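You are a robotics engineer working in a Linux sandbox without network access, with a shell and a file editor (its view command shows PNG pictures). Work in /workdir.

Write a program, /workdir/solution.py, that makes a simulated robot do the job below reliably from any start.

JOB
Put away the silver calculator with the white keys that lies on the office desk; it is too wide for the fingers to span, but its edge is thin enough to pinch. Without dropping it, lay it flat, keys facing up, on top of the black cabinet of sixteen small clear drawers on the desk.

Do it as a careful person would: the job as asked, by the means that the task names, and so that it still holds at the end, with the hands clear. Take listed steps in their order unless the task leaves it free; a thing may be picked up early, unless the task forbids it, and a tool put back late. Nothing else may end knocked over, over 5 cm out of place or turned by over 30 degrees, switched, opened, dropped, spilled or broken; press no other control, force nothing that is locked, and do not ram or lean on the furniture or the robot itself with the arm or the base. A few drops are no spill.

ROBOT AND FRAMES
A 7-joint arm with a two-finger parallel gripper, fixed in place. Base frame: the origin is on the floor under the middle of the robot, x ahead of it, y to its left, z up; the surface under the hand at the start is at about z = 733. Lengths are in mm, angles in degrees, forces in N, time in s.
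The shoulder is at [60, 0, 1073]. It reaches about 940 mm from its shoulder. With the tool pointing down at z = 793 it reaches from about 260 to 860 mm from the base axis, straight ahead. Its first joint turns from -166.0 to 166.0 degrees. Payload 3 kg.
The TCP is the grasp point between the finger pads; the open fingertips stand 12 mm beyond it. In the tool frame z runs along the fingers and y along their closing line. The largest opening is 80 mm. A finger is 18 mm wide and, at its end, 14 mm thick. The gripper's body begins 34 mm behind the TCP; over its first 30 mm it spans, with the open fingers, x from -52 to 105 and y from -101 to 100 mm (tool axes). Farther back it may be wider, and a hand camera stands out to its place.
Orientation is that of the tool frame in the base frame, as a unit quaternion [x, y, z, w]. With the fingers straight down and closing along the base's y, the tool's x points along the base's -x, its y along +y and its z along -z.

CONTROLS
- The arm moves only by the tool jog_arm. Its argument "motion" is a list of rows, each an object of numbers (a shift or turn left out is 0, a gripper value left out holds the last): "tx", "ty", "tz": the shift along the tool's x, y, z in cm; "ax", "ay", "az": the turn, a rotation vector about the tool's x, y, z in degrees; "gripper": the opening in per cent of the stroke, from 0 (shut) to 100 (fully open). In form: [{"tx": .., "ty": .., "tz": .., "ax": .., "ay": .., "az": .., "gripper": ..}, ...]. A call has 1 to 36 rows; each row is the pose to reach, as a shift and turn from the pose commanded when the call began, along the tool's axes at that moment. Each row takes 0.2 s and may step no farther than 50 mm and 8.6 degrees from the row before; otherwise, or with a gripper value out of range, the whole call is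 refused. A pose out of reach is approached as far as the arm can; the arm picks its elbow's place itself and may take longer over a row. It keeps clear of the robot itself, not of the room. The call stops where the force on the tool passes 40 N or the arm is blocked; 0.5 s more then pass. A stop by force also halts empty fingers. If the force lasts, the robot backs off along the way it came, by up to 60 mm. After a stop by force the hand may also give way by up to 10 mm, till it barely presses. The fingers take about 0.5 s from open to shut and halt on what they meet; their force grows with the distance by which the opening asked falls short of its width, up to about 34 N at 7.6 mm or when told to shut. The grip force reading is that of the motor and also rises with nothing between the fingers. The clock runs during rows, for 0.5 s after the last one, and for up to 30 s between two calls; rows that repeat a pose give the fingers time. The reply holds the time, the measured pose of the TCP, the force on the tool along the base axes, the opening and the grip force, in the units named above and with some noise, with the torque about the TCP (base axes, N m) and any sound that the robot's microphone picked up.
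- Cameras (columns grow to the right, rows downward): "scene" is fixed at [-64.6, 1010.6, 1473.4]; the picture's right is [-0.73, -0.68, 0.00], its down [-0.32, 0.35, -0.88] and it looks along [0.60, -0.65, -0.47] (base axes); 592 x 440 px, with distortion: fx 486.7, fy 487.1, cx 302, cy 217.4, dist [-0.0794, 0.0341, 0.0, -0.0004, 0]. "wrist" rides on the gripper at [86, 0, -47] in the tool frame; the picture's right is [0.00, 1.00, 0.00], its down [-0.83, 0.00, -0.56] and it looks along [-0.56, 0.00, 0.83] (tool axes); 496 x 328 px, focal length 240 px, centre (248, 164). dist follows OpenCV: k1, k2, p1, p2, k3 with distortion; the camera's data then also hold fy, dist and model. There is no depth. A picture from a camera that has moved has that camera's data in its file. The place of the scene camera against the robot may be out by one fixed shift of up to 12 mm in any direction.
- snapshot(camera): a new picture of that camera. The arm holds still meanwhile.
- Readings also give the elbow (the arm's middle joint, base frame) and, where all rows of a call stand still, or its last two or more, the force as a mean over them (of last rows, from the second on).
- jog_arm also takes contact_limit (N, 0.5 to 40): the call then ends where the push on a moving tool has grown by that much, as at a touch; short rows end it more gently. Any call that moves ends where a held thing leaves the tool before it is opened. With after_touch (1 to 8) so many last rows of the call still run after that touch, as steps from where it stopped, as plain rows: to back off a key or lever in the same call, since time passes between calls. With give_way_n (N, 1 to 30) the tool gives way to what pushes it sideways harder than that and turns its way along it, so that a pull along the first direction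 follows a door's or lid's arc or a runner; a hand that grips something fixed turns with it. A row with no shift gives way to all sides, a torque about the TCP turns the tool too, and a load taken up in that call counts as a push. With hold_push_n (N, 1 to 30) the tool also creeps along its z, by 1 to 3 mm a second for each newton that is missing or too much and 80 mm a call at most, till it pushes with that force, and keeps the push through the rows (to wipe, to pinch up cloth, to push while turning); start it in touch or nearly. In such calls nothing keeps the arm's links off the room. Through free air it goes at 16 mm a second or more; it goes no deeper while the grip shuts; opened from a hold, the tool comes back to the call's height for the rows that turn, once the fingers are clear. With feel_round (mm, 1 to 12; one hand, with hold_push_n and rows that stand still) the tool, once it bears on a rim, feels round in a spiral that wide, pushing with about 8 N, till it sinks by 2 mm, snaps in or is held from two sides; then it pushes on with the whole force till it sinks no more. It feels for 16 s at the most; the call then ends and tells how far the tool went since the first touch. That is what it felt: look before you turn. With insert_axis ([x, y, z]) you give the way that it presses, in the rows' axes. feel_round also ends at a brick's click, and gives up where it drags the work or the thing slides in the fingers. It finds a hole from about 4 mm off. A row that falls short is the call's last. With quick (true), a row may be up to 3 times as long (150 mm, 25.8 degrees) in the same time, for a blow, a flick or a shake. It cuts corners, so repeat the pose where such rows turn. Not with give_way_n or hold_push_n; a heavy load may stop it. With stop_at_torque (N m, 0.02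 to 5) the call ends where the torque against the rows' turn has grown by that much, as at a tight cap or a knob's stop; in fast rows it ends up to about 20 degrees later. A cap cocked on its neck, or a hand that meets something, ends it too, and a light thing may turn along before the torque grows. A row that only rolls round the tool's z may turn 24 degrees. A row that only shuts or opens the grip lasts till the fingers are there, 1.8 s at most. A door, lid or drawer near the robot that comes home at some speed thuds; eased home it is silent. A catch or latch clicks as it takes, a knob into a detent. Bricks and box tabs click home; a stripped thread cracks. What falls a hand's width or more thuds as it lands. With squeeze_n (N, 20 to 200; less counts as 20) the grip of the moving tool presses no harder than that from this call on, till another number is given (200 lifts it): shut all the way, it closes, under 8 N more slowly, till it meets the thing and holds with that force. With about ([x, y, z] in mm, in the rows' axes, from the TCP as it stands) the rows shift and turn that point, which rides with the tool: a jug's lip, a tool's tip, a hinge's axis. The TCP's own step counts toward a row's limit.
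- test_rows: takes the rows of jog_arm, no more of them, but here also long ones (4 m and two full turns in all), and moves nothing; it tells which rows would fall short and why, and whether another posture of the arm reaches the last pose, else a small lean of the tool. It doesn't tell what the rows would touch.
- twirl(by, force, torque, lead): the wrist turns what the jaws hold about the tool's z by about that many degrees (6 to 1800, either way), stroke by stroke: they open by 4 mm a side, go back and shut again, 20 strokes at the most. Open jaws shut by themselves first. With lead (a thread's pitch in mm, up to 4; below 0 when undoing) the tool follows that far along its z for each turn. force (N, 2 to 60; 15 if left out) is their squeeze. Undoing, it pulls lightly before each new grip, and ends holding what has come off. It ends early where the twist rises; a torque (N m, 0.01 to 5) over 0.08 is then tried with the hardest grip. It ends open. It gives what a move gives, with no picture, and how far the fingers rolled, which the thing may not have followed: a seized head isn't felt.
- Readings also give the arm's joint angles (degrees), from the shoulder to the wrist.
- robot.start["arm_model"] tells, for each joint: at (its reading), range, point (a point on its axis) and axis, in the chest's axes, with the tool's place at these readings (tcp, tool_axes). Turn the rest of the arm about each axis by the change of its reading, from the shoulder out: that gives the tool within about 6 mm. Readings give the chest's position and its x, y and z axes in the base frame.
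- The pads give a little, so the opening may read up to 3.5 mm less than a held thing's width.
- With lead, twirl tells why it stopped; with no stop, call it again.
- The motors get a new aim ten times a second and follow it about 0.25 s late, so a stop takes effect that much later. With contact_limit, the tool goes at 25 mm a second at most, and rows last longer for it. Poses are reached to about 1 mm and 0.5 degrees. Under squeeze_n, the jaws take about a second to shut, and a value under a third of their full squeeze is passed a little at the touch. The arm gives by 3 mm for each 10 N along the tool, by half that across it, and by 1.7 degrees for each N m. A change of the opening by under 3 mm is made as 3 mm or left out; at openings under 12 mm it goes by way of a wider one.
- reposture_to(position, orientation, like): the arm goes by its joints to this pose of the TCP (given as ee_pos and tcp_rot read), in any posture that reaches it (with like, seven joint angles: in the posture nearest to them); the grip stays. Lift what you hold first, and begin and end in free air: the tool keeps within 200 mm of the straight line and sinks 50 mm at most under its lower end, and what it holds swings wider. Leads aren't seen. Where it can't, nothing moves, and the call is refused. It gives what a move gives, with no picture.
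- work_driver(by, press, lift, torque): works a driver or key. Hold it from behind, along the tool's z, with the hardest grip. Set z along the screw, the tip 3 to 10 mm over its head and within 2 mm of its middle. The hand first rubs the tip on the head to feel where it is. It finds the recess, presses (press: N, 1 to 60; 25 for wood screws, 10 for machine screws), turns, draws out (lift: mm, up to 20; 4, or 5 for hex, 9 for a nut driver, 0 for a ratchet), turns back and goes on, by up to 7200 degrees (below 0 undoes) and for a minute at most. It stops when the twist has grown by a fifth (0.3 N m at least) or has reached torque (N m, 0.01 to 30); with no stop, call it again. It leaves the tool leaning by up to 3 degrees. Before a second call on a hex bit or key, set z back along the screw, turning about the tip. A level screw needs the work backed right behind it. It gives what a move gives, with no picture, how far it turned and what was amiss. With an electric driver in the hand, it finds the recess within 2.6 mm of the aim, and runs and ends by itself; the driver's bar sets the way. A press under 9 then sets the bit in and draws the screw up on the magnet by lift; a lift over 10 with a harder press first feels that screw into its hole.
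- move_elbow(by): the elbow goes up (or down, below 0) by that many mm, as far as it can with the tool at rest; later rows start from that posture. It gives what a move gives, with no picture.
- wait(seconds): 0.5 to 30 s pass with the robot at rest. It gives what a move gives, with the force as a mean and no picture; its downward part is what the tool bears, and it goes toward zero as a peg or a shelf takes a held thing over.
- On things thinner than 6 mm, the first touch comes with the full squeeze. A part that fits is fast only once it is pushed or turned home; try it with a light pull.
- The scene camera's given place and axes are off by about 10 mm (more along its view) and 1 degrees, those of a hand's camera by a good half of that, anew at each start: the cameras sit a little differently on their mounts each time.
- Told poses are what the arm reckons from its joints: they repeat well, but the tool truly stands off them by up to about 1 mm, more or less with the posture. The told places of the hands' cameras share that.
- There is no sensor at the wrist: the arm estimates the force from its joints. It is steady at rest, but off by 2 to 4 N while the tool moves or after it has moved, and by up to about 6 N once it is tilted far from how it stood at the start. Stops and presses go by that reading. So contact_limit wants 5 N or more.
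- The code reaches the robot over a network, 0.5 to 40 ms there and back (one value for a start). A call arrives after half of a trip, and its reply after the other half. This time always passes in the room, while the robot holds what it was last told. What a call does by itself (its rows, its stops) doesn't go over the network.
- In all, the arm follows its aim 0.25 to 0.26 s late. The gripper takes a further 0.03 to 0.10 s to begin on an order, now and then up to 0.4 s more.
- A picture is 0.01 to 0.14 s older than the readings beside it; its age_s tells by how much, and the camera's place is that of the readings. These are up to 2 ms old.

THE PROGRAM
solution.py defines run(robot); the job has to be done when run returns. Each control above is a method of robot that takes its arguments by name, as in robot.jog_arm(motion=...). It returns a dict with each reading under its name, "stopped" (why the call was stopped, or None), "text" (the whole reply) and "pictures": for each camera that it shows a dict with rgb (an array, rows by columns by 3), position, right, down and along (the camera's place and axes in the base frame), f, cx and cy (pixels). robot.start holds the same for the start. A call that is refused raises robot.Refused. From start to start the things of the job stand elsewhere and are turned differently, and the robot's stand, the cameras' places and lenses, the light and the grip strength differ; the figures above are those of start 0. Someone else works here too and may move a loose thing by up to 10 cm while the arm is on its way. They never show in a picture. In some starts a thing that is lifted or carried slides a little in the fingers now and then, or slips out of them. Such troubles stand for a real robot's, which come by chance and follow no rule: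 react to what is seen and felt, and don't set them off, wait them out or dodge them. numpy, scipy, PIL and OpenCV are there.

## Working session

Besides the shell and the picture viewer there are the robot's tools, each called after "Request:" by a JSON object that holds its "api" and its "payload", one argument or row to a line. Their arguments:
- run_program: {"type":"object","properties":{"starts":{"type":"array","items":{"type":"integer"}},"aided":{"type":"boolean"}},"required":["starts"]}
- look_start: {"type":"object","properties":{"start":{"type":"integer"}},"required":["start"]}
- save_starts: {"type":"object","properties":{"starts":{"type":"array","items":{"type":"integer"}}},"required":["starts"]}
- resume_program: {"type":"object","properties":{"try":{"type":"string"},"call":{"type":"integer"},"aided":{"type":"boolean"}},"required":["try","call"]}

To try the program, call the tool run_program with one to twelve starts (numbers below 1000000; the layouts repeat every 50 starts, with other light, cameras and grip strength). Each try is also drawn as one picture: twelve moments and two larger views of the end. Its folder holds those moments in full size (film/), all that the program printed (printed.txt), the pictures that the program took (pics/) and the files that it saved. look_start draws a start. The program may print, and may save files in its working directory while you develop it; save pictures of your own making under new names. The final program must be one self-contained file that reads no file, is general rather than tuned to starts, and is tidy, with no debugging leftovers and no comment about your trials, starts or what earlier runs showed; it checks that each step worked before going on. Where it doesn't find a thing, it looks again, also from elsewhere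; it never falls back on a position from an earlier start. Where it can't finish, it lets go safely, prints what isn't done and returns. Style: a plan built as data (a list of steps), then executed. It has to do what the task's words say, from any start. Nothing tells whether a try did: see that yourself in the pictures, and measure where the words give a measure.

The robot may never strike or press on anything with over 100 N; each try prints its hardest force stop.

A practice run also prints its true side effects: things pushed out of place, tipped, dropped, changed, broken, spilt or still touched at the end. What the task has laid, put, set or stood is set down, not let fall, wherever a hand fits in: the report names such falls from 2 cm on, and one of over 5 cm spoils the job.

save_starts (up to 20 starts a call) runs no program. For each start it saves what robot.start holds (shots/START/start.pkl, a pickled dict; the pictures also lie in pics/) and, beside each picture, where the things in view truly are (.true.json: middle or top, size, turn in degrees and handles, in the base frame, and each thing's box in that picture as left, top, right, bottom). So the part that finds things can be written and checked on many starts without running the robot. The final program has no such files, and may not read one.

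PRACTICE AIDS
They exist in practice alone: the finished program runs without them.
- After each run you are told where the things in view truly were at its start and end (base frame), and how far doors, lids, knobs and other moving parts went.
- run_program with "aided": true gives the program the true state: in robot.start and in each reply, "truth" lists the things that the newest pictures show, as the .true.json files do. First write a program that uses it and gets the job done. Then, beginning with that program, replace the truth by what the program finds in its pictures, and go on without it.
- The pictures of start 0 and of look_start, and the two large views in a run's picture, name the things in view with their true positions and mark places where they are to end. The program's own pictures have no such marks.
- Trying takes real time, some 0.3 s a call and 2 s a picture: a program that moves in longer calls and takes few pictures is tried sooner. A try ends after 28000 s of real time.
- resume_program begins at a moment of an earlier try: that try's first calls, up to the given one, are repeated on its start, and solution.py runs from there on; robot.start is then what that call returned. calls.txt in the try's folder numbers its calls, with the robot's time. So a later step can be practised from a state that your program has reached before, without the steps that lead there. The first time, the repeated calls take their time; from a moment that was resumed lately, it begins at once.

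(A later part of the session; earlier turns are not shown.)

Request:
{"api": "run_program", "payload": {
  "starts": [2036,2088,2139,2191,2243,2294,2345,2396,2448,2499,2550,2616],
  "aided": false
}}

```text
start 2036: the program ran to its end; ended at 138 s after 73 calls; force stops 0; side effects: none; picture: runs/038_start2036/film.png
truly, at the start (base frame, mm): calculator middle [546.0, 303.0, 742.0], turned 63.0 degrees; spares cabinet top top [851.0, 242.0, 1032.0], turned -89.0 degrees
truly, at the end (base frame, mm): calculator middle [847.0, 321.0, 1042.0], turned -1.0 degrees; spares cabinet top top [851.0, 242.0, 1032.0], turned -89.0 degrees; top second spares cabinet drawer middle [846.0, 291.0, 980.0], slid to 0.0 (shut 0.0, open 125.0); top left spares cabinet drawer middle [844.0, 388.0, 980.0], slid to 0.0 (shut 0.0, open 125.0); spare knob middle [806.0, 193.0, 975.0], turned -113.0 degrees; top third spares cabinet drawer middle [847.0, 194.0, 980.0], slid to 0.0 (shut 0.0, open 125.0); second second spares cabinet drawer middle [846.0, 291.0, 907.0], slid to 0.0 (shut 0.0, open 125.0); second left spares cabinet drawer middle [844.0, 388.0, 907.0], slid to 0.0 (shut 0.0, open 125.0); second third spares cabinet drawer middle [847.0, 194.0, 907.0], slid to 0.0 (shut 0.0, open 125.0); top right spares cabinet drawer middle [848.0, 97.0, 980.0], slid to 0.0 (shut 0.0, open 125.0); star nozzle middle [805.0, 291.0, 825.0], turned -36.0 degrees; third second spares cabinet drawer middle [846.0, 291.0, 834.0], slid to 0.0 (shut 0.0, open 125.0); third left spares cabinet drawer middle [844.0, 388.0, 834.0], slid to 0.0 (shut 0.0, open 125.0); second right spares cabinet drawer middle [848.0, 97.0, 907.0], slid to 0.0 (shut 0.0, open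 125.0); third third spares cabinet drawer middle [847.0, 194.0, 834.0], slid to 0.0 (shut 0.0, open 125.0); third right spares cabinet drawer middle [848.0, 97.0, 834.0], slid to 0.0 (shut 0.0, open 125.0)
truly, parts that move: top third spares cabinet drawer slides from 0 (shut) to 125 (open) mm: 0 at the start, 0 to 0 on the way, 0 at the end; top second spares cabinet drawer slides from 0 (shut) to 125 (open) mm: 0 at the start, 0 to 0 on the way, 0 at the end; top right spares cabinet drawer slides from 0 (shut) to 125 (open) mm: 0 at the start, 0 to 0 on the way, 0 at the end; top left spares cabinet drawer slides from 0 (shut) to 125 (open) mm: 0 at the start, 0 to 0 on the way, 0 at the end; second third spares cabinet drawer slides from 0 (shut) to 125 (open) mm: 0 at the start, 0 to 0 on the way, 0 at the end; second second spares cabinet drawer slides from 0 (shut) to 125 (open) mm: 0 at the start, 0 to 0 on the way, 0 at the end; second right spares cabinet drawer slides from 0 (shut) to 125 (open) mm: 0 at the start, 0 to 0 on the way, 0 at the end; second left spares cabinet drawer slides from 0 (shut) to 125 (open) mm: 0 at the start, 0 to 0 on the way, 0 at the end
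The calculator lies flat, keys up, on top of the cabinet.

start 2088: the program ran to its end; ended at 148 s after 84 calls; force stops 0; side effects: none; picture: runs/038_start2088/film.png
truly, at the start (base frame, mm): calculator middle [616.0, 141.0, 749.0], turned -106.0 degrees; spares cabinet top top [867.0, 162.0, 1039.0], turned -94.0 degrees
truly, at the end (base frame, mm): calculator middle [866.0, 245.0, 1049.0], turned 180.0 degrees; spares cabinet top top [867.0, 162.0, 1039.0], turned -94.0 degrees; top second spares cabinet drawer middle [866.0, 211.0, 986.0], slid to 0.0 (shut 0.0, open 125.0); top left spares cabinet drawer middle [873.0, 308.0, 986.0], slid to 0.0 (shut 0.0, open 125.0); spare knob middle [818.0, 117.0, 981.0], turned -118.0 degrees; top third spares cabinet drawer middle [858.0, 114.0, 986.0], slid to 0.0 (shut 0.0, open 125.0); hose fitting middle [831.0, 311.0, 910.0], turned -33.0 degrees; second second spares cabinet drawer middle [866.0, 211.0, 913.0], slid to 0.0 (shut 0.0, open 125.0); second left spares cabinet drawer middle [873.0, 308.0, 913.0], slid to 0.0 (shut 0.0, open 125.0); second third spares cabinet drawer middle [858.0, 114.0, 913.0], slid to 0.0 (shut 0.0, open 125.0); top right spares cabinet drawer middle [851.0, 18.0, 986.0], slid to 0.0 (shut 0.0, open 125.0); star nozzle middle [825.0, 215.0, 831.0], turned -41.0 degrees; third second spares cabinet drawer middle [866.0, 211.0, 840.0], slid to 0.0 (shut 0.0, open 125.0); third left spares cabinet drawer middle [873.0, 308.0, 840.0], slid to 0.0 (shut 0.0, open 125.0); rubber foot middle [831.0, 19.0, 904.0], turned -63.0 degrees; second right spares cabinet drawer middle [851.0, 18.0, 913.0], slid to 0.0 (shut 0.0, open 125.0)
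truly, parts that move: top second spares cabinet drawer slides from 0 (shut) to 125 (open) mm: 0 at the start, 0 to 0 on the way, 0 at the end; top third spares cabinet drawer slides from 0 (shut) to 125 (open) mm: 0 at the start, 0 to 0 on the way, 0 at the end; top left spares cabinet drawer slides from 0 (shut) to 125 (open) mm: 0 at the start, 0 to 0 on the way, 0 at the end; top right spares cabinet drawer slides from 0 (shut) to 125 (open) mm: 0 at the start, 0 to 0 on the way, 0 at the end; second second spares cabinet drawer slides from 0 (shut) to 125 (open) mm: 0 at the start, 0 to 0 on the way, 0 at the end; second third spares cabinet drawer slides from 0 (shut) to 125 (open) mm: 0 at the start, 0 to 0 on the way, 0 at the end; bill lamp switch turns from -25 (shut) to 25 (open) degrees: -25 at the start, -25 to -25 on the way, -25 at the end; second left spares cabinet drawer slides from 0 (shut) to 125 (open) mm: 0 at the start, 0 to 0 on the way, 0 at the end
Could not line the calculator up with the edge: the calculator seems to have been moved
The calculator lies flat, keys up, on top of the cabinet.

start 2139: the program ran to its end; ended at 159 s after 87 calls; force stops 0; side effects: none; picture: runs/038_start2139/film.png
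truly, at the start (base frame, mm): calculator middle [159.0, 456.0, 739.0], turned -83.0 degrees; spares cabinet top top [658.0, 471.0, 1029.0], turned -94.0 degrees; fire extinguisher middle [636.0, -50.0, 1308.0], turned -94.0 degrees; top right spares cabinet drawer middle [644.0, 326.0, 977.0], slid to 0.0 (shut 0.0, open 125.0); second right spares cabinet drawer middle [644.0, 326.0, 904.0], slid to 0.0 (shut 0.0, open 125.0)
truly, at the end (base frame, mm): calculator middle [659.0, 469.0, 1039.0], turned -4.0 degrees; spares cabinet top top [658.0, 471.0, 1029.0], turned -94.0 degrees; top third spares cabinet drawer middle [650.0, 423.0, 977.0], slid to 0.0 (shut 0.0, open 125.0); top second spares cabinet drawer middle [656.0, 520.0, 977.0], slid to 0.0 (shut 0.0, open 125.0); top right spares cabinet drawer middle [644.0, 326.0, 977.0], slid to 0.0 (shut 0.0, open 125.0); top left spares cabinet drawer middle [662.0, 616.0, 977.0], slid to 0.0 (shut 0.0, open 125.0); second third spares cabinet drawer middle [650.0, 423.0, 904.0], slid to 0.0 (shut 0.0, open 125.0); second second spares cabinet drawer middle [656.0, 520.0, 904.0], slid to 0.0 (shut 0.0, open 125.0); hose fitting middle [620.0, 619.0, 900.0], turned -32.0 degrees; second right spares cabinet drawer middle [644.0, 326.0, 904.0], slid to 0.0 (shut 0.0, open 125.0); second left spares cabinet drawer middle [662.0, 616.0, 904.0], slid to 0.0 (shut 0.0, open 125.0); star nozzle middle [615.0, 523.0, 821.0], turned -40.0 degrees; third third spares cabinet drawer middle [650.0, 423.0, 831.0], slid to 0.0 (shut 0.0, open 125.0); third second spares cabinet drawer middle [656.0, 520.0, 831.0], slid to 0.0 (shut 0.0, open 125.0); third right spares cabinet drawer middle [644.0, 326.0, 831.0], slid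 to 0.0 (shut 0.0, open 125.0); third left spares cabinet drawer middle [662.0, 616.0, 831.0], slid to 0.0 (shut 0.0, open 125.0)
truly, parts that move: top right spares cabinet drawer slides from 0 (shut) to 125 (open) mm: 0 at the start, 0 to 0 on the way, 0 at the end; second right spares cabinet drawer slides from 0 (shut) to 125 (open) mm: 0 at the start, 0 to 0 on the way, 0 at the end; top third spares cabinet drawer slides from 0 (shut) to 125 (open) mm: 0 at the start, 0 to 0 on the way, 0 at the end; top second spares cabinet drawer slides from 0 (shut) to 125 (open) mm: 0 at the start, 0 to 0 on the way, 0 at the end; top left spares cabinet drawer slides from 0 (shut) to 125 (open) mm: 0 at the start, 0 to 0 on the way, 0 at the end; second third spares cabinet drawer slides from 0 (shut) to 125 (open) mm: 0 at the start, 0 to 0 on the way, 0 at the end; second second spares cabinet drawer slides from 0 (shut) to 125 (open) mm: 0 at the start, 0 to 0 on the way, 0 at the end; second left spares cabinet drawer slides from 0 (shut) to 125 (open) mm: 0 at the start, 0 to 0 on the way, 0 at the end
The calculator lies flat, keys up, on top of the cabinet.

start 2191: the program ran to its end; ended at 142 s after 74 calls; force stops 0; side effects: none; picture: runs/038_start2191/film.png
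truly, at the start (base frame, mm): calculator middle [464.0, 2.0, 734.0], turned 65.0 degrees; spares cabinet top top [876.0, 44.0, 1024.0], turned -83.0 degrees
truly, at the end (base frame, mm): calculator middle [885.0, -37.0, 1034.0], turned 7.0 degrees; spares cabinet top top [876.0, 44.0, 1024.0], turned -83.0 degrees; top third spares cabinet drawer middle [876.0, -5.0, 971.0], slid to 0.0 (shut 0.0, open 125.0); top right spares cabinet drawer middle [888.0, -101.0, 971.0], slid to 0.0 (shut 0.0, open 125.0); top second spares cabinet drawer middle [865.0, 92.0, 971.0], slid to 0.0 (shut 0.0, open 125.0); second third spares cabinet drawer middle [876.0, -5.0, 898.0], slid to 0.0 (shut 0.0, open 125.0); second right spares cabinet drawer middle [888.0, -101.0, 898.0], slid to 0.0 (shut 0.0, open 125.0); second second spares cabinet drawer middle [865.0, 92.0, 898.0], slid to 0.0 (shut 0.0, open 125.0); top left spares cabinet drawer middle [854.0, 188.0, 971.0], slid to 0.0 (shut 0.0, open 125.0); third third spares cabinet drawer middle [876.0, -5.0, 825.0], slid to 0.0 (shut 0.0, open 125.0); third right spares cabinet drawer middle [888.0, -101.0, 825.0], slid to 0.0 (shut 0.0, open 125.0); second left spares cabinet drawer middle [854.0, 188.0, 898.0], slid to 0.0 (shut 0.0, open 125.0); third second spares cabinet drawer middle [865.0, 92.0, 825.0], slid to 0.0 (shut 0.0, open 125.0); third left spares cabinet drawer middle [854.0, 188.0, 825.0], slid to 0.0 (shut 0.0, open 125.0); bottom third spares cabinet drawer middle [876.0, -5.0, 752.0], slid to 0.0 (shut 0.0, open 125.0); bottom right spares cabinet drawer middle [888.0, -101.0, 752.0], slid to 0.0 (shut 0.0, open 125.0)
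truly, parts that move: top third spares cabinet drawer slides from 0 (shut) to 125 (open) mm: 0 at the start, 0 to 0 on the way, 0 at the end; top second spares cabinet drawer slides from 0 (shut) to 125 (open) mm: 0 at the start, 0 to 0 on the way, 0 at the end; top right spares cabinet drawer slides from 0 (shut) to 125 (open) mm: 0 at the start, 0 to 0 on the way, 0 at the end; top left spares cabinet drawer slides from 0 (shut) to 125 (open) mm: 0 at the start, 0 to 0 on the way, 0 at the end; second third spares cabinet drawer slides from 0 (shut) to 125 (open) mm: 0 at the start, 0 to 0 on the way, 0 at the end; second second spares cabinet drawer slides from 0 (shut) to 125 (open) mm: 0 at the start, 0 to 0 on the way, 0 at the end; second right spares cabinet drawer slides from 0 (shut) to 125 (open) mm: 0 at the start, 0 to 0 on the way, 0 at the end; second left spares cabinet drawer slides from 0 (shut) to 125 (open) mm: 0 at the start, 0 to 0 on the way, 0 at the end
The calculator lies flat, keys up, on top of the cabinet.

start 2243: the program ran to its end; ended at 164 s after 88 calls; force stops 0; side effects: none; picture: runs/038_start2243/film.png
truly, at the start (base frame, mm): calculator middle [210.0, 409.0, 747.0], turned -147.0 degrees; spares cabinet top top [-18.0, 880.0, 1037.0], turned 5.0 degrees; bill lamp switch middle [-252.0, 456.0, 883.0], turned to -25.0 degrees (shut -25.0, open 25.0)
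truly, at the end (base frame, mm): calculator middle [60.0, 886.0, 1047.0], turned 95.0 degrees; spares cabinet top top [-18.0, 880.0, 1037.0], turned 5.0 degrees; top third spares cabinet drawer middle [30.0, 879.0, 985.0], slid to 0.0 (shut 0.0, open 125.0); top right spares cabinet drawer middle [127.0, 888.0, 985.0], slid to 0.0 (shut 0.0, open 125.0); top second spares cabinet drawer middle [-66.0, 871.0, 985.0], slid to 0.0 (shut 0.0, open 125.0); second third spares cabinet drawer middle [30.0, 879.0, 912.0], slid to 0.0 (shut 0.0, open 125.0); second right spares cabinet drawer middle [127.0, 888.0, 912.0], slid to 0.0 (shut 0.0, open 125.0); second second spares cabinet drawer middle [-66.0, 871.0, 912.0], slid to 0.0 (shut 0.0, open 125.0); top left spares cabinet drawer middle [-163.0, 863.0, 985.0], slid to 0.0 (shut 0.0, open 125.0); third third spares cabinet drawer middle [30.0, 879.0, 839.0], slid to 0.0 (shut 0.0, open 125.0); third right spares cabinet drawer middle [127.0, 888.0, 839.0], slid to 0.0 (shut 0.0, open 125.0); second left spares cabinet drawer middle [-163.0, 863.0, 912.0], slid to 0.0 (shut 0.0, open 125.0); third second spares cabinet drawer middle [-66.0, 871.0, 839.0], slid to 0.0 (shut 0.0, open 125.0); third left spares cabinet drawer middle [-163.0, 863.0, 839.0], slid to 0.0 (shut 0.0, open 125.0); bottom third spares cabinet drawer middle [30.0, 879.0, 766.0], slid to 0.0 (shut 0.0, open 125.0); bottom right spares cabinet drawer middle [127.0, 888.0, 766.0], slid to 0.0 (shut 0.0, open 125.0)
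truly, parts that move: bill lamp switch turns from -25 (shut) to 25 (open) degrees: -25 at the start, -25 to -25 on the way, -25 at the end; top third spares cabinet drawer slides from 0 (shut) to 125 (open) mm: 0 at the start, 0 to 0 on the way, 0 at the end; top second spares cabinet drawer slides from 0 (shut) to 125 (open) mm: 0 at the start, 0 to 0 on the way, 0 at the end; top right spares cabinet drawer slides from 0 (shut) to 125 (open) mm: 0 at the start, 0 to 0 on the way, 0 at the end; top left spares cabinet drawer slides from 0 (shut) to 125 (open) mm: 0 at the start, 0 to 0 on the way, 0 at the end; second third spares cabinet drawer slides from 0 (shut) to 125 (open) mm: 0 at the start, 0 to 0 on the way, 0 at the end; second second spares cabinet drawer slides from 0 (shut) to 125 (open) mm: 0 at the start, 0 to 0 on the way, 0 at the end; second right spares cabinet drawer slides from 0 (shut) to 125 (open) mm: 0 at the start, 0 to 0 on the way, 0 at the end
The calculator lies flat, keys up, on top of the cabinet.

start 2294: the program ran to its end; ended at 164 s after 88 calls; force stops 0; side effects: none; picture: runs/038_start2294/film.png
truly, at the start (base frame, mm): calculator middle [278.0, 339.0, 742.0], turned -82.0 degrees; spares cabinet top top [105.0, 871.0, 1032.0], turned -3.0 degrees
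truly, at the end (base frame, mm): calculator middle [236.0, 850.0, 1042.0], turned -93.0 degrees; spares cabinet top top [105.0, 871.0, 1032.0], turned -3.0 degrees; top third spares cabinet drawer middle [153.0, 864.0, 980.0], slid to 0.0 (shut 0.0, open 125.0); top right spares cabinet drawer middle [250.0, 859.0, 980.0], slid to 0.0 (shut 0.0, open 125.0); top second spares cabinet drawer middle [56.0, 869.0, 980.0], slid to 0.0 (shut 0.0, open 125.0); second third spares cabinet drawer middle [153.0, 864.0, 907.0], slid to 0.0 (shut 0.0, open 125.0); second right spares cabinet drawer middle [250.0, 859.0, 907.0], slid to 0.0 (shut 0.0, open 125.0); second second spares cabinet drawer middle [56.0, 869.0, 907.0], slid to 0.0 (shut 0.0, open 125.0); top left spares cabinet drawer middle [-41.0, 874.0, 980.0], slid to 0.0 (shut 0.0, open 125.0); third third spares cabinet drawer middle [153.0, 864.0, 834.0], slid to 0.0 (shut 0.0, open 125.0); third right spares cabinet drawer middle [250.0, 859.0, 834.0], slid to 0.0 (shut 0.0, open 125.0); second left spares cabinet drawer middle [-41.0, 874.0, 907.0], slid to 0.0 (shut 0.0, open 125.0); third second spares cabinet drawer middle [56.0, 869.0, 834.0], slid to 0.0 (shut 0.0, open 125.0); third left spares cabinet drawer middle [-41.0, 874.0, 834.0], slid to 0.0 (shut 0.0, open 125.0); bottom third spares cabinet drawer middle [153.0, 864.0, 761.0], slid to 0.0 (shut 0.0, open 125.0); bottom right spares cabinet drawer middle [250.0, 859.0, 761.0], slid to 0.0 (shut 0.0, open 125.0)
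truly, parts that move: top third spares cabinet drawer slides from 0 (shut) to 125 (open) mm: 0 at the start, 0 to 0 on the way, 0 at the end; top second spares cabinet drawer slides from 0 (shut) to 125 (open) mm: 0 at the start, 0 to 0 on the way, 0 at the end; top right spares cabinet drawer slides from 0 (shut) to 125 (open) mm: 0 at the start, 0 to 0 on the way, 0 at the end; top left spares cabinet drawer slides from 0 (shut) to 125 (open) mm: 0 at the start, 0 to 0 on the way, 0 at the end; second third spares cabinet drawer slides from 0 (shut) to 125 (open) mm: 0 at the start, 0 to 0 on the way, 0 at the end; second second spares cabinet drawer slides from 0 (shut) to 125 (open) mm: 0 at the start, 0 to 0 on the way, 0 at the end; second right spares cabinet drawer slides from 0 (shut) to 125 (open) mm: 0 at the start, 0 to 0 on the way, 0 at the end; bill lamp switch turns from -25 (shut) to 25 (open) degrees: -25 at the start, -25 to -25 on the way, -25 at the end
Could not push it fully onto the top: the calculator seems to have been moved
The calculator lies flat, keys up, on top of the cabinet.

start 2345: the program ran to its end; ended at 134 s after 74 calls; force stops 0; side effects: none; picture: runs/038_start2345/film.png
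truly, at the start (base frame, mm): calculator middle [391.0, -15.0, 737.0], turned -90.0 degrees; spares cabinet top top [853.0, -134.0, 1028.0], turned -94.0 degrees
truly, at the end (base frame, mm): calculator middle [846.0, -214.0, 1037.0], turned 176.0 degrees; spares cabinet top top [853.0, -134.0, 1028.0], turned -94.0 degrees; top third spares cabinet drawer middle [844.0, -182.0, 975.0], slid to 0.0 (shut 0.0, open 125.0); top right spares cabinet drawer middle [838.0, -278.0, 975.0], slid to 0.0 (shut 0.0, open 125.0); top second spares cabinet drawer middle [851.0, -85.0, 975.0], slid to 0.0 (shut 0.0, open 125.0); second third spares cabinet drawer middle [844.0, -182.0, 902.0], slid to 0.0 (shut 0.0, open 125.0); second right spares cabinet drawer middle [838.0, -278.0, 902.0], slid to 0.0 (shut 0.0, open 125.0); second second spares cabinet drawer middle [851.0, -85.0, 902.0], slid to 0.0 (shut 0.0, open 125.0); top left spares cabinet drawer middle [858.0, 12.0, 975.0], slid to 0.0 (shut 0.0, open 125.0); third third spares cabinet drawer middle [844.0, -182.0, 829.0], slid to 0.0 (shut 0.0, open 125.0); third right spares cabinet drawer middle [838.0, -278.0, 829.0], slid to 0.0 (shut 0.0, open 125.0); second left spares cabinet drawer middle [858.0, 12.0, 902.0], slid to 0.0 (shut 0.0, open 125.0); third second spares cabinet drawer middle [851.0, -85.0, 829.0], slid to 0.0 (shut 0.0, open 125.0); third left spares cabinet drawer middle [858.0, 12.0, 829.0], slid to 0.0 (shut 0.0, open 125.0); bottom third spares cabinet drawer middle [844.0, -182.0, 756.0], slid to 0.0 (shut 0.0, open 125.0); bottom right spares cabinet drawer middle [838.0, -278.0, 756.0], slid to 0.0 (shut 0.0, open 125.0)
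truly, parts that move: top second spares cabinet drawer slides from 0 (shut) to 125 (open) mm: 0 at the start, 0 to 0 on the way, 0 at the end; top third spares cabinet drawer slides from 0 (shut) to 125 (open) mm: 0 at the start, 0 to 0 on the way, 0 at the end; top left spares cabinet drawer slides from 0 (shut) to 125 (open) mm: 0 at the start, 0 to 0 on the way, 0 at the end; top right spares cabinet drawer slides from 0 (shut) to 125 (open) mm: 0 at the start, 0 to 0 on the way, 0 at the end; second second spares cabinet drawer slides from 0 (shut) to 125 (open) mm: 0 at the start, 0 to 0 on the way, 0 at the end; second third spares cabinet drawer slides from 0 (shut) to 125 (open) mm: 0 at the start, 0 to 0 on the way, 0 at the end; second left spares cabinet drawer slides from 0 (shut) to 125 (open) mm: 0 at the start, 0 to 0 on the way, 0 at the end; second right spares cabinet drawer slides from 0 (shut) to 125 (open) mm: 0 at the start, 0 to 0 on the way, 0 at the end
The calculator lies flat, keys up, on top of the cabinet.

start 2396: the program ran to its end; ended at 135 s after 73 calls; force stops 0; side effects: none; picture: runs/038_start2396/film.png
truly, at the start (base frame, mm): calculator middle [547.0, 260.0, 730.0], turned -124.0 degrees; spares cabinet top top [875.0, 183.0, 1020.0], turned -92.0 degrees
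truly, at the end (base frame, mm): calculator middle [877.0, 262.0, 1030.0], turned 177.0 degrees; spares cabinet top top [875.0, 183.0, 1020.0], turned -92.0 degrees; top second spares cabinet drawer middle [872.0, 232.0, 968.0], slid to 0.0 (shut 0.0, open 125.0); top left spares cabinet drawer middle [875.0, 329.0, 968.0], slid to 0.0 (shut 0.0, open 125.0); top third spares cabinet drawer middle [868.0, 135.0, 968.0], slid to 0.0 (shut 0.0, open 125.0); second second spares cabinet drawer middle [872.0, 232.0, 895.0], slid to 0.0 (shut 0.0, open 125.0); second left spares cabinet drawer middle [875.0, 329.0, 895.0], slid to 0.0 (shut 0.0, open 125.0); second third spares cabinet drawer middle [868.0, 135.0, 895.0], slid to 0.0 (shut 0.0, open 125.0); top right spares cabinet drawer middle [864.0, 38.0, 968.0], slid to 0.0 (shut 0.0, open 125.0); third second spares cabinet drawer middle [872.0, 232.0, 822.0], slid to 0.0 (shut 0.0, open 125.0); third left spares cabinet drawer middle [875.0, 329.0, 822.0], slid to 0.0 (shut 0.0, open 125.0); second right spares cabinet drawer middle [864.0, 38.0, 895.0], slid to 0.0 (shut 0.0, open 125.0); third third spares cabinet drawer middle [868.0, 135.0, 822.0], slid to 0.0 (shut 0.0, open 125.0); third right spares cabinet drawer middle [864.0, 38.0, 822.0], slid to 0.0 (shut 0.0, open 125.0); bill lamp switch middle [483.0, 469.0, 866.0], turned to -25.0 degrees (shut -25.0, open 25.0); bottom second spares cabinet drawer middle [872.0, 232.0, 749.0], slid to 0.0 (shut 0.0, open 125.0)
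truly, parts that move: top second spares cabinet drawer slides from 0 (shut) to 125 (open) mm: 0 at the start, 0 to 0 on the way, 0 at the end; top third spares cabinet drawer slides from 0 (shut) to 125 (open) mm: 0 at the start, 0 to 0 on the way, 0 at the end; top left spares cabinet drawer slides from 0 (shut) to 125 (open) mm: 0 at the start, 0 to 0 on the way, 0 at the end; top right spares cabinet drawer slides from 0 (shut) to 125 (open) mm: 0 at the start, 0 to 0 on the way, 0 at the end; second second spares cabinet drawer slides from 0 (shut) to 125 (open) mm: 0 at the start, 0 to 0 on the way, 0 at the end; second third spares cabinet drawer slides from 0 (shut) to 125 (open) mm: 0 at the start, 0 to 0 on the way, 0 at the end; bill lamp switch turns from -25 (shut) to 25 (open) degrees: -25 at the start, -25 to -25 on the way, -25 at the end; second left spares cabinet drawer slides from 0 (shut) to 125 (open) mm: 0 at the start, 0 to 0 on the way, 0 at the end
The calculator lies flat, keys up, on top of the cabinet.

start 2448: the program ran to its end; ended at 139 s after 74 calls; force stops 0; side effects: none; picture: runs/038_start2448/film.png
truly, at the start (base frame, mm): calculator middle [547.0, 0.0, 739.0], turned -51.0 degrees; spares cabinet top top [879.0, 39.0, 1029.0], turned -84.0 degrees; bill lamp switch middle [452.0, 268.0, 875.0], turned to -25.0 degrees (shut -25.0, open 25.0)
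truly, at the end (base frame, mm): calculator middle [886.0, -43.0, 1039.0], turned -173.0 degrees; spares cabinet top top [879.0, 39.0, 1029.0], turned -84.0 degrees; top third spares cabinet drawer middle [879.0, -10.0, 977.0], slid to 0.0 (shut 0.0, open 125.0); top right spares cabinet drawer middle [889.0, -106.0, 977.0], slid to 0.0 (shut 0.0, open 125.0); top second spares cabinet drawer middle [869.0, 87.0, 977.0], slid to 0.0 (shut 0.0, open 125.0); second third spares cabinet drawer middle [879.0, -10.0, 904.0], slid to 0.0 (shut 0.0, open 125.0); second right spares cabinet drawer middle [889.0, -106.0, 904.0], slid to 0.0 (shut 0.0, open 125.0); second second spares cabinet drawer middle [869.0, 87.0, 904.0], slid to 0.0 (shut 0.0, open 125.0); top left spares cabinet drawer middle [860.0, 183.0, 977.0], slid to 0.0 (shut 0.0, open 125.0); third third spares cabinet drawer middle [879.0, -10.0, 831.0], slid to 0.0 (shut 0.0, open 125.0); third right spares cabinet drawer middle [889.0, -106.0, 831.0], slid to 0.0 (shut 0.0, open 125.0); second left spares cabinet drawer middle [860.0, 183.0, 904.0], slid to 0.0 (shut 0.0, open 125.0); third second spares cabinet drawer middle [869.0, 87.0, 831.0], slid to 0.0 (shut 0.0, open 125.0); third left spares cabinet drawer middle [860.0, 183.0, 831.0], slid to 0.0 (shut 0.0, open 125.0); bottom third spares cabinet drawer middle [879.0, -10.0, 758.0], slid to 0.0 (shut 0.0, open 125.0); bottom right spares cabinet drawer middle [889.0, -106.0, 758.0], slid to 0.0 (shut 0.0, open 125.0)
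truly, parts that move: bill lamp switch turns from -25 (shut) to 25 (open) degrees: -25 at the start, -25 to -25 on the way, -25 at the end; top second spares cabinet drawer slides from 0 (shut) to 125 (open) mm: 0 at the start, 0 to 0 on the way, 0 at the end; top third spares cabinet drawer slides from 0 (shut) to 125 (open) mm: 0 at the start, 0 to 0 on the way, 0 at the end; top left spares cabinet drawer slides from 0 (shut) to 125 (open) mm: 0 at the start, 0 to 0 on the way, 0 at the end; top right spares cabinet drawer slides from 0 (shut) to 125 (open) mm: 0 at the start, 0 to 0 on the way, 0 at the end; second second spares cabinet drawer slides from 0 (shut) to 125 (open) mm: 0 at the start, 0 to 0 on the way, 0 at the end; second third spares cabinet drawer slides from 0 (shut) to 125 (open) mm: 0 at the start, 0 to 0 on the way, 0 at the end; second left spares cabinet drawer slides from 0 (shut) to 125 (open) mm: 0 at the start, 0 to 0 on the way, 0 at the end
The calculator lies flat, keys up, on top of the cabinet.

start 2499: the program ran to its end; ended at 143 s after 78 calls; force stops 0; side effects: none; picture: runs/038_start2499/film.png
truly, at the start (base frame, mm): calculator middle [130.0, 570.0, 737.0], turned 81.0 degrees; spares cabinet top top [122.0, 875.0, 1027.0], turned -4.0 degrees
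truly, at the end (base frame, mm): calculator middle [203.0, 868.0, 1037.0], turned -94.0 degrees; spares cabinet top top [122.0, 875.0, 1027.0], turned -4.0 degrees; top third spares cabinet drawer middle [170.0, 866.0, 975.0], slid to 0.0 (shut 0.0, open 125.0); top right spares cabinet drawer middle [267.0, 860.0, 975.0], slid to 0.0 (shut 0.0, open 125.0); top second spares cabinet drawer middle [73.0, 873.0, 975.0], slid to 0.0 (shut 0.0, open 125.0); second third spares cabinet drawer middle [170.0, 866.0, 902.0], slid to 0.0 (shut 0.0, open 125.0); second right spares cabinet drawer middle [267.0, 860.0, 902.0], slid to 0.0 (shut 0.0, open 125.0); second second spares cabinet drawer middle [73.0, 873.0, 902.0], slid to 0.0 (shut 0.0, open 125.0); top left spares cabinet drawer middle [-23.0, 880.0, 975.0], slid to 0.0 (shut 0.0, open 125.0); third third spares cabinet drawer middle [170.0, 866.0, 829.0], slid to 0.0 (shut 0.0, open 125.0); third right spares cabinet drawer middle [267.0, 860.0, 829.0], slid to 0.0 (shut 0.0, open 125.0); second left spares cabinet drawer middle [-23.0, 880.0, 902.0], slid to 0.0 (shut 0.0, open 125.0); third second spares cabinet drawer middle [73.0, 873.0, 829.0], slid to 0.0 (shut 0.0, open 125.0); third left spares cabinet drawer middle [-23.0, 880.0, 829.0], slid to 0.0 (shut 0.0, open 125.0); bottom third spares cabinet drawer middle [170.0, 866.0, 756.0], slid to 0.0 (shut 0.0, open 125.0); bottom right spares cabinet drawer middle [267.0, 860.0, 756.0], slid to 0.0 (shut 0.0, open 125.0)
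truly, parts that move: top third spares cabinet drawer slides from 0 (shut) to 125 (open) mm: 0 at the start, 0 to 0 on the way, 0 at the end; top second spares cabinet drawer slides from 0 (shut) to 125 (open) mm: 0 at the start, 0 to 0 on the way, 0 at the end; top right spares cabinet drawer slides from 0 (shut) to 125 (open) mm: 0 at the start, 0 to 0 on the way, 0 at the end; top left spares cabinet drawer slides from 0 (shut) to 125 (open) mm: 0 at the start, 0 to 0 on the way, 0 at the end; second third spares cabinet drawer slides from 0 (shut) to 125 (open) mm: 0 at the start, 0 to 0 on the way, 0 at the end; second second spares cabinet drawer slides from 0 (shut) to 125 (open) mm: 0 at the start, 0 to 0 on the way, 0 at the end; bill lamp switch turns from -25 (shut) to 25 (open) degrees: -25 at the start, -25 to -25 on the way, -25 at the end; second right spares cabinet drawer slides from 0 (shut) to 125 (open) mm: 0 at the start, 0 to 0 on the way, 0 at the end
The calculator lies flat, keys up, on top of the cabinet.

start 2550: the program ran to its end; ended at 156 s after 83 calls; force stops 1, the hardest at 40 N; side effects: none; picture: runs/038_start2550/film.png
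truly, at the start (base frame, mm): calculator middle [589.0, 171.0, 734.0], turned 52.0 degrees; spares cabinet top top [885.0, 341.0, 1024.0], turned -84.0 degrees
truly, at the end (base frame, mm): calculator middle [874.0, 420.0, 1034.0], turned 6.0 degrees; spares cabinet top top [885.0, 341.0, 1024.0], turned -84.0 degrees; top second spares cabinet drawer middle [874.0, 389.0, 972.0], slid to 0.0 (shut 0.0, open 125.0); top left spares cabinet drawer middle [864.0, 485.0, 972.0], slid to 0.0 (shut 0.0, open 125.0); top third spares cabinet drawer middle [884.0, 293.0, 972.0], slid to 0.0 (shut 0.0, open 125.0); second second spares cabinet drawer middle [874.0, 389.0, 899.0], slid to 0.0 (shut 0.0, open 125.0); second left spares cabinet drawer middle [864.0, 485.0, 899.0], slid to 0.0 (shut 0.0, open 125.0); second third spares cabinet drawer middle [884.0, 293.0, 899.0], slid to 0.0 (shut 0.0, open 125.0); top right spares cabinet drawer middle [895.0, 196.0, 972.0], slid to 0.0 (shut 0.0, open 125.0); third second spares cabinet drawer middle [874.0, 389.0, 826.0], slid to 0.0 (shut 0.0, open 125.0); third left spares cabinet drawer middle [864.0, 485.0, 826.0], slid to 0.0 (shut 0.0, open 125.0); second right spares cabinet drawer middle [895.0, 196.0, 899.0], slid to 0.0 (shut 0.0, open 125.0); third third spares cabinet drawer middle [884.0, 293.0, 826.0], slid to 0.0 (shut 0.0, open 125.0); third right spares cabinet drawer middle [895.0, 196.0, 826.0], slid to 0.0 (shut 0.0, open 125.0); bill lamp switch middle [456.0, 568.0, 870.0], turned to -25.0 degrees (shut -25.0, open 25.0); bottom second spares cabinet drawer middle [874.0, 389.0, 753.0], slid to 0.0 (shut 0.0, open 125.0)
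truly, parts that move: top third spares cabinet drawer slides from 0 (shut) to 125 (open) mm: 0 at the start, 0 to 0 on the way, 0 at the end; top second spares cabinet drawer slides from 0 (shut) to 125 (open) mm: 0 at the start, 0 to 0 on the way, 0 at the end; top right spares cabinet drawer slides from 0 (shut) to 125 (open) mm: 0 at the start, 0 to 0 on the way, 0 at the end; top left spares cabinet drawer slides from 0 (shut) to 125 (open) mm: 0 at the start, 0 to 0 on the way, 0 at the end; second third spares cabinet drawer slides from 0 (shut) to 125 (open) mm: 0 at the start, 0 to 0 on the way, 0 at the end; second second spares cabinet drawer slides from 0 (shut) to 125 (open) mm: 0 at the start, 0 to 0 on the way, 0 at the end; second right spares cabinet drawer slides from 0 (shut) to 125 (open) mm: 0 at the start, 0 to 0 on the way, 0 at the end; second left spares cabinet drawer slides from 0 (shut) to 125 (open) mm: 0 at the start, 0 to 0 on the way, 0 at the end
The calculator lies flat, keys up, on top of the cabinet.

start 2616: the program ran to its end; ended at 145 s after 78 calls; force stops 0; side effects: none; picture: runs/038_start2616/film.png
truly, at the start (base frame, mm): calculator middle [283.0, 461.0, 737.0], turned 38.0 degrees; spares cabinet top top [200.0, 833.0, 1027.0], turned -7.0 degrees; bill lamp switch middle [-114.0, 465.0, 873.0], turned to -25.0 degrees (shut -25.0, open 25.0)
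truly, at the end (base frame, mm): calculator middle [279.0, 824.0, 1037.0], turned -97.0 degrees; spares cabinet top top [200.0, 833.0, 1027.0], turned -7.0 degrees; spare knob middle [243.0, 782.0, 969.0], turned -30.0 degrees; top third spares cabinet drawer middle [248.0, 823.0, 974.0], slid to 0.0 (shut 0.0, open 125.0); top right spares cabinet drawer middle [344.0, 811.0, 974.0], slid to 0.0 (shut 0.0, open 125.0); top second spares cabinet drawer middle [152.0, 834.0, 974.0], slid to 0.0 (shut 0.0, open 125.0); second third spares cabinet drawer middle [248.0, 823.0, 901.0], slid to 0.0 (shut 0.0, open 125.0); second right spares cabinet drawer middle [344.0, 811.0, 901.0], slid to 0.0 (shut 0.0, open 125.0); second second spares cabinet drawer middle [152.0, 834.0, 901.0], slid to 0.0 (shut 0.0, open 125.0); top left spares cabinet drawer middle [55.0, 845.0, 974.0], slid to 0.0 (shut 0.0, open 125.0); third third spares cabinet drawer middle [248.0, 823.0, 828.0], slid to 0.0 (shut 0.0, open 125.0); third right spares cabinet drawer middle [344.0, 811.0, 828.0], slid to 0.0 (shut 0.0, open 125.0); second left spares cabinet drawer middle [55.0, 845.0, 901.0], slid to 0.0 (shut 0.0, open 125.0); third second spares cabinet drawer middle [152.0, 834.0, 828.0], slid to 0.0 (shut 0.0, open 125.0); third left spares cabinet drawer middle [55.0, 845.0, 828.0], slid to 0.0 (shut 0.0, open 125.0); bottom third spares cabinet drawer middle [248.0, 823.0, 755.0], slid to 0.0 (shut 0.0, open 125.0)
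truly, parts that move: bill lamp switch turns from -25 (shut) to 25 (open) degrees: -25 at the start, -25 to -25 on the way, -25 at the end; top second spares cabinet drawer slides from 0 (shut) to 125 (open) mm: 0 at the start, 0 to 0 on the way, 0 at the end; top third spares cabinet drawer slides from 0 (shut) to 125 (open) mm: 0 at the start, 0 to 0 on the way, 0 at the end; top left spares cabinet drawer slides from 0 (shut) to 125 (open) mm: 0 at the start, 0 to 0 on the way, 0 at the end; top right spares cabinet drawer slides from 0 (shut) to 125 (open) mm: 0 at the start, 0 to 0 on the way, 0 at the end; second second spares cabinet drawer slides from 0 (shut) to 125 (open) mm: 0 at the start, 0 to 0 on the way, 0 at the end; second third spares cabinet drawer slides from 0 (shut) to 125 (open) mm: 0 at the start, 0 to 0 on the way, 0 at the end; second left spares cabinet drawer slides from 0 (shut) to 125 (open) mm: 0 at the start, 0 to 0 on the way, 0 at the end
The calculator lies flat, keys up, on top of the cabinet.
```

```bash
cd /workdir && cmp solution.py dev/main.py && cmp solution.py dev/main_v11.py && wc solution.py && ls runs | tail -20 && ls runs/038_start2294 && python -c "import ast;ast.parse(open('solution.py').read());print('ok')"
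```

```text
 1055  6136 52634 solution.py
035_start519
036_start1013
037_start1169
037_start1273
037_start1385
037_start1490
037_start1597
037_start519
038_start2036
038_start2088
038_start2139
038_start2191
038_start2243
038_start2294
038_start2345
038_start2396
038_start2448
038_start2499
038_start2550
038_start2616
calls.txt
film
film.png
pics
printed.txt
solution.py
ok
```

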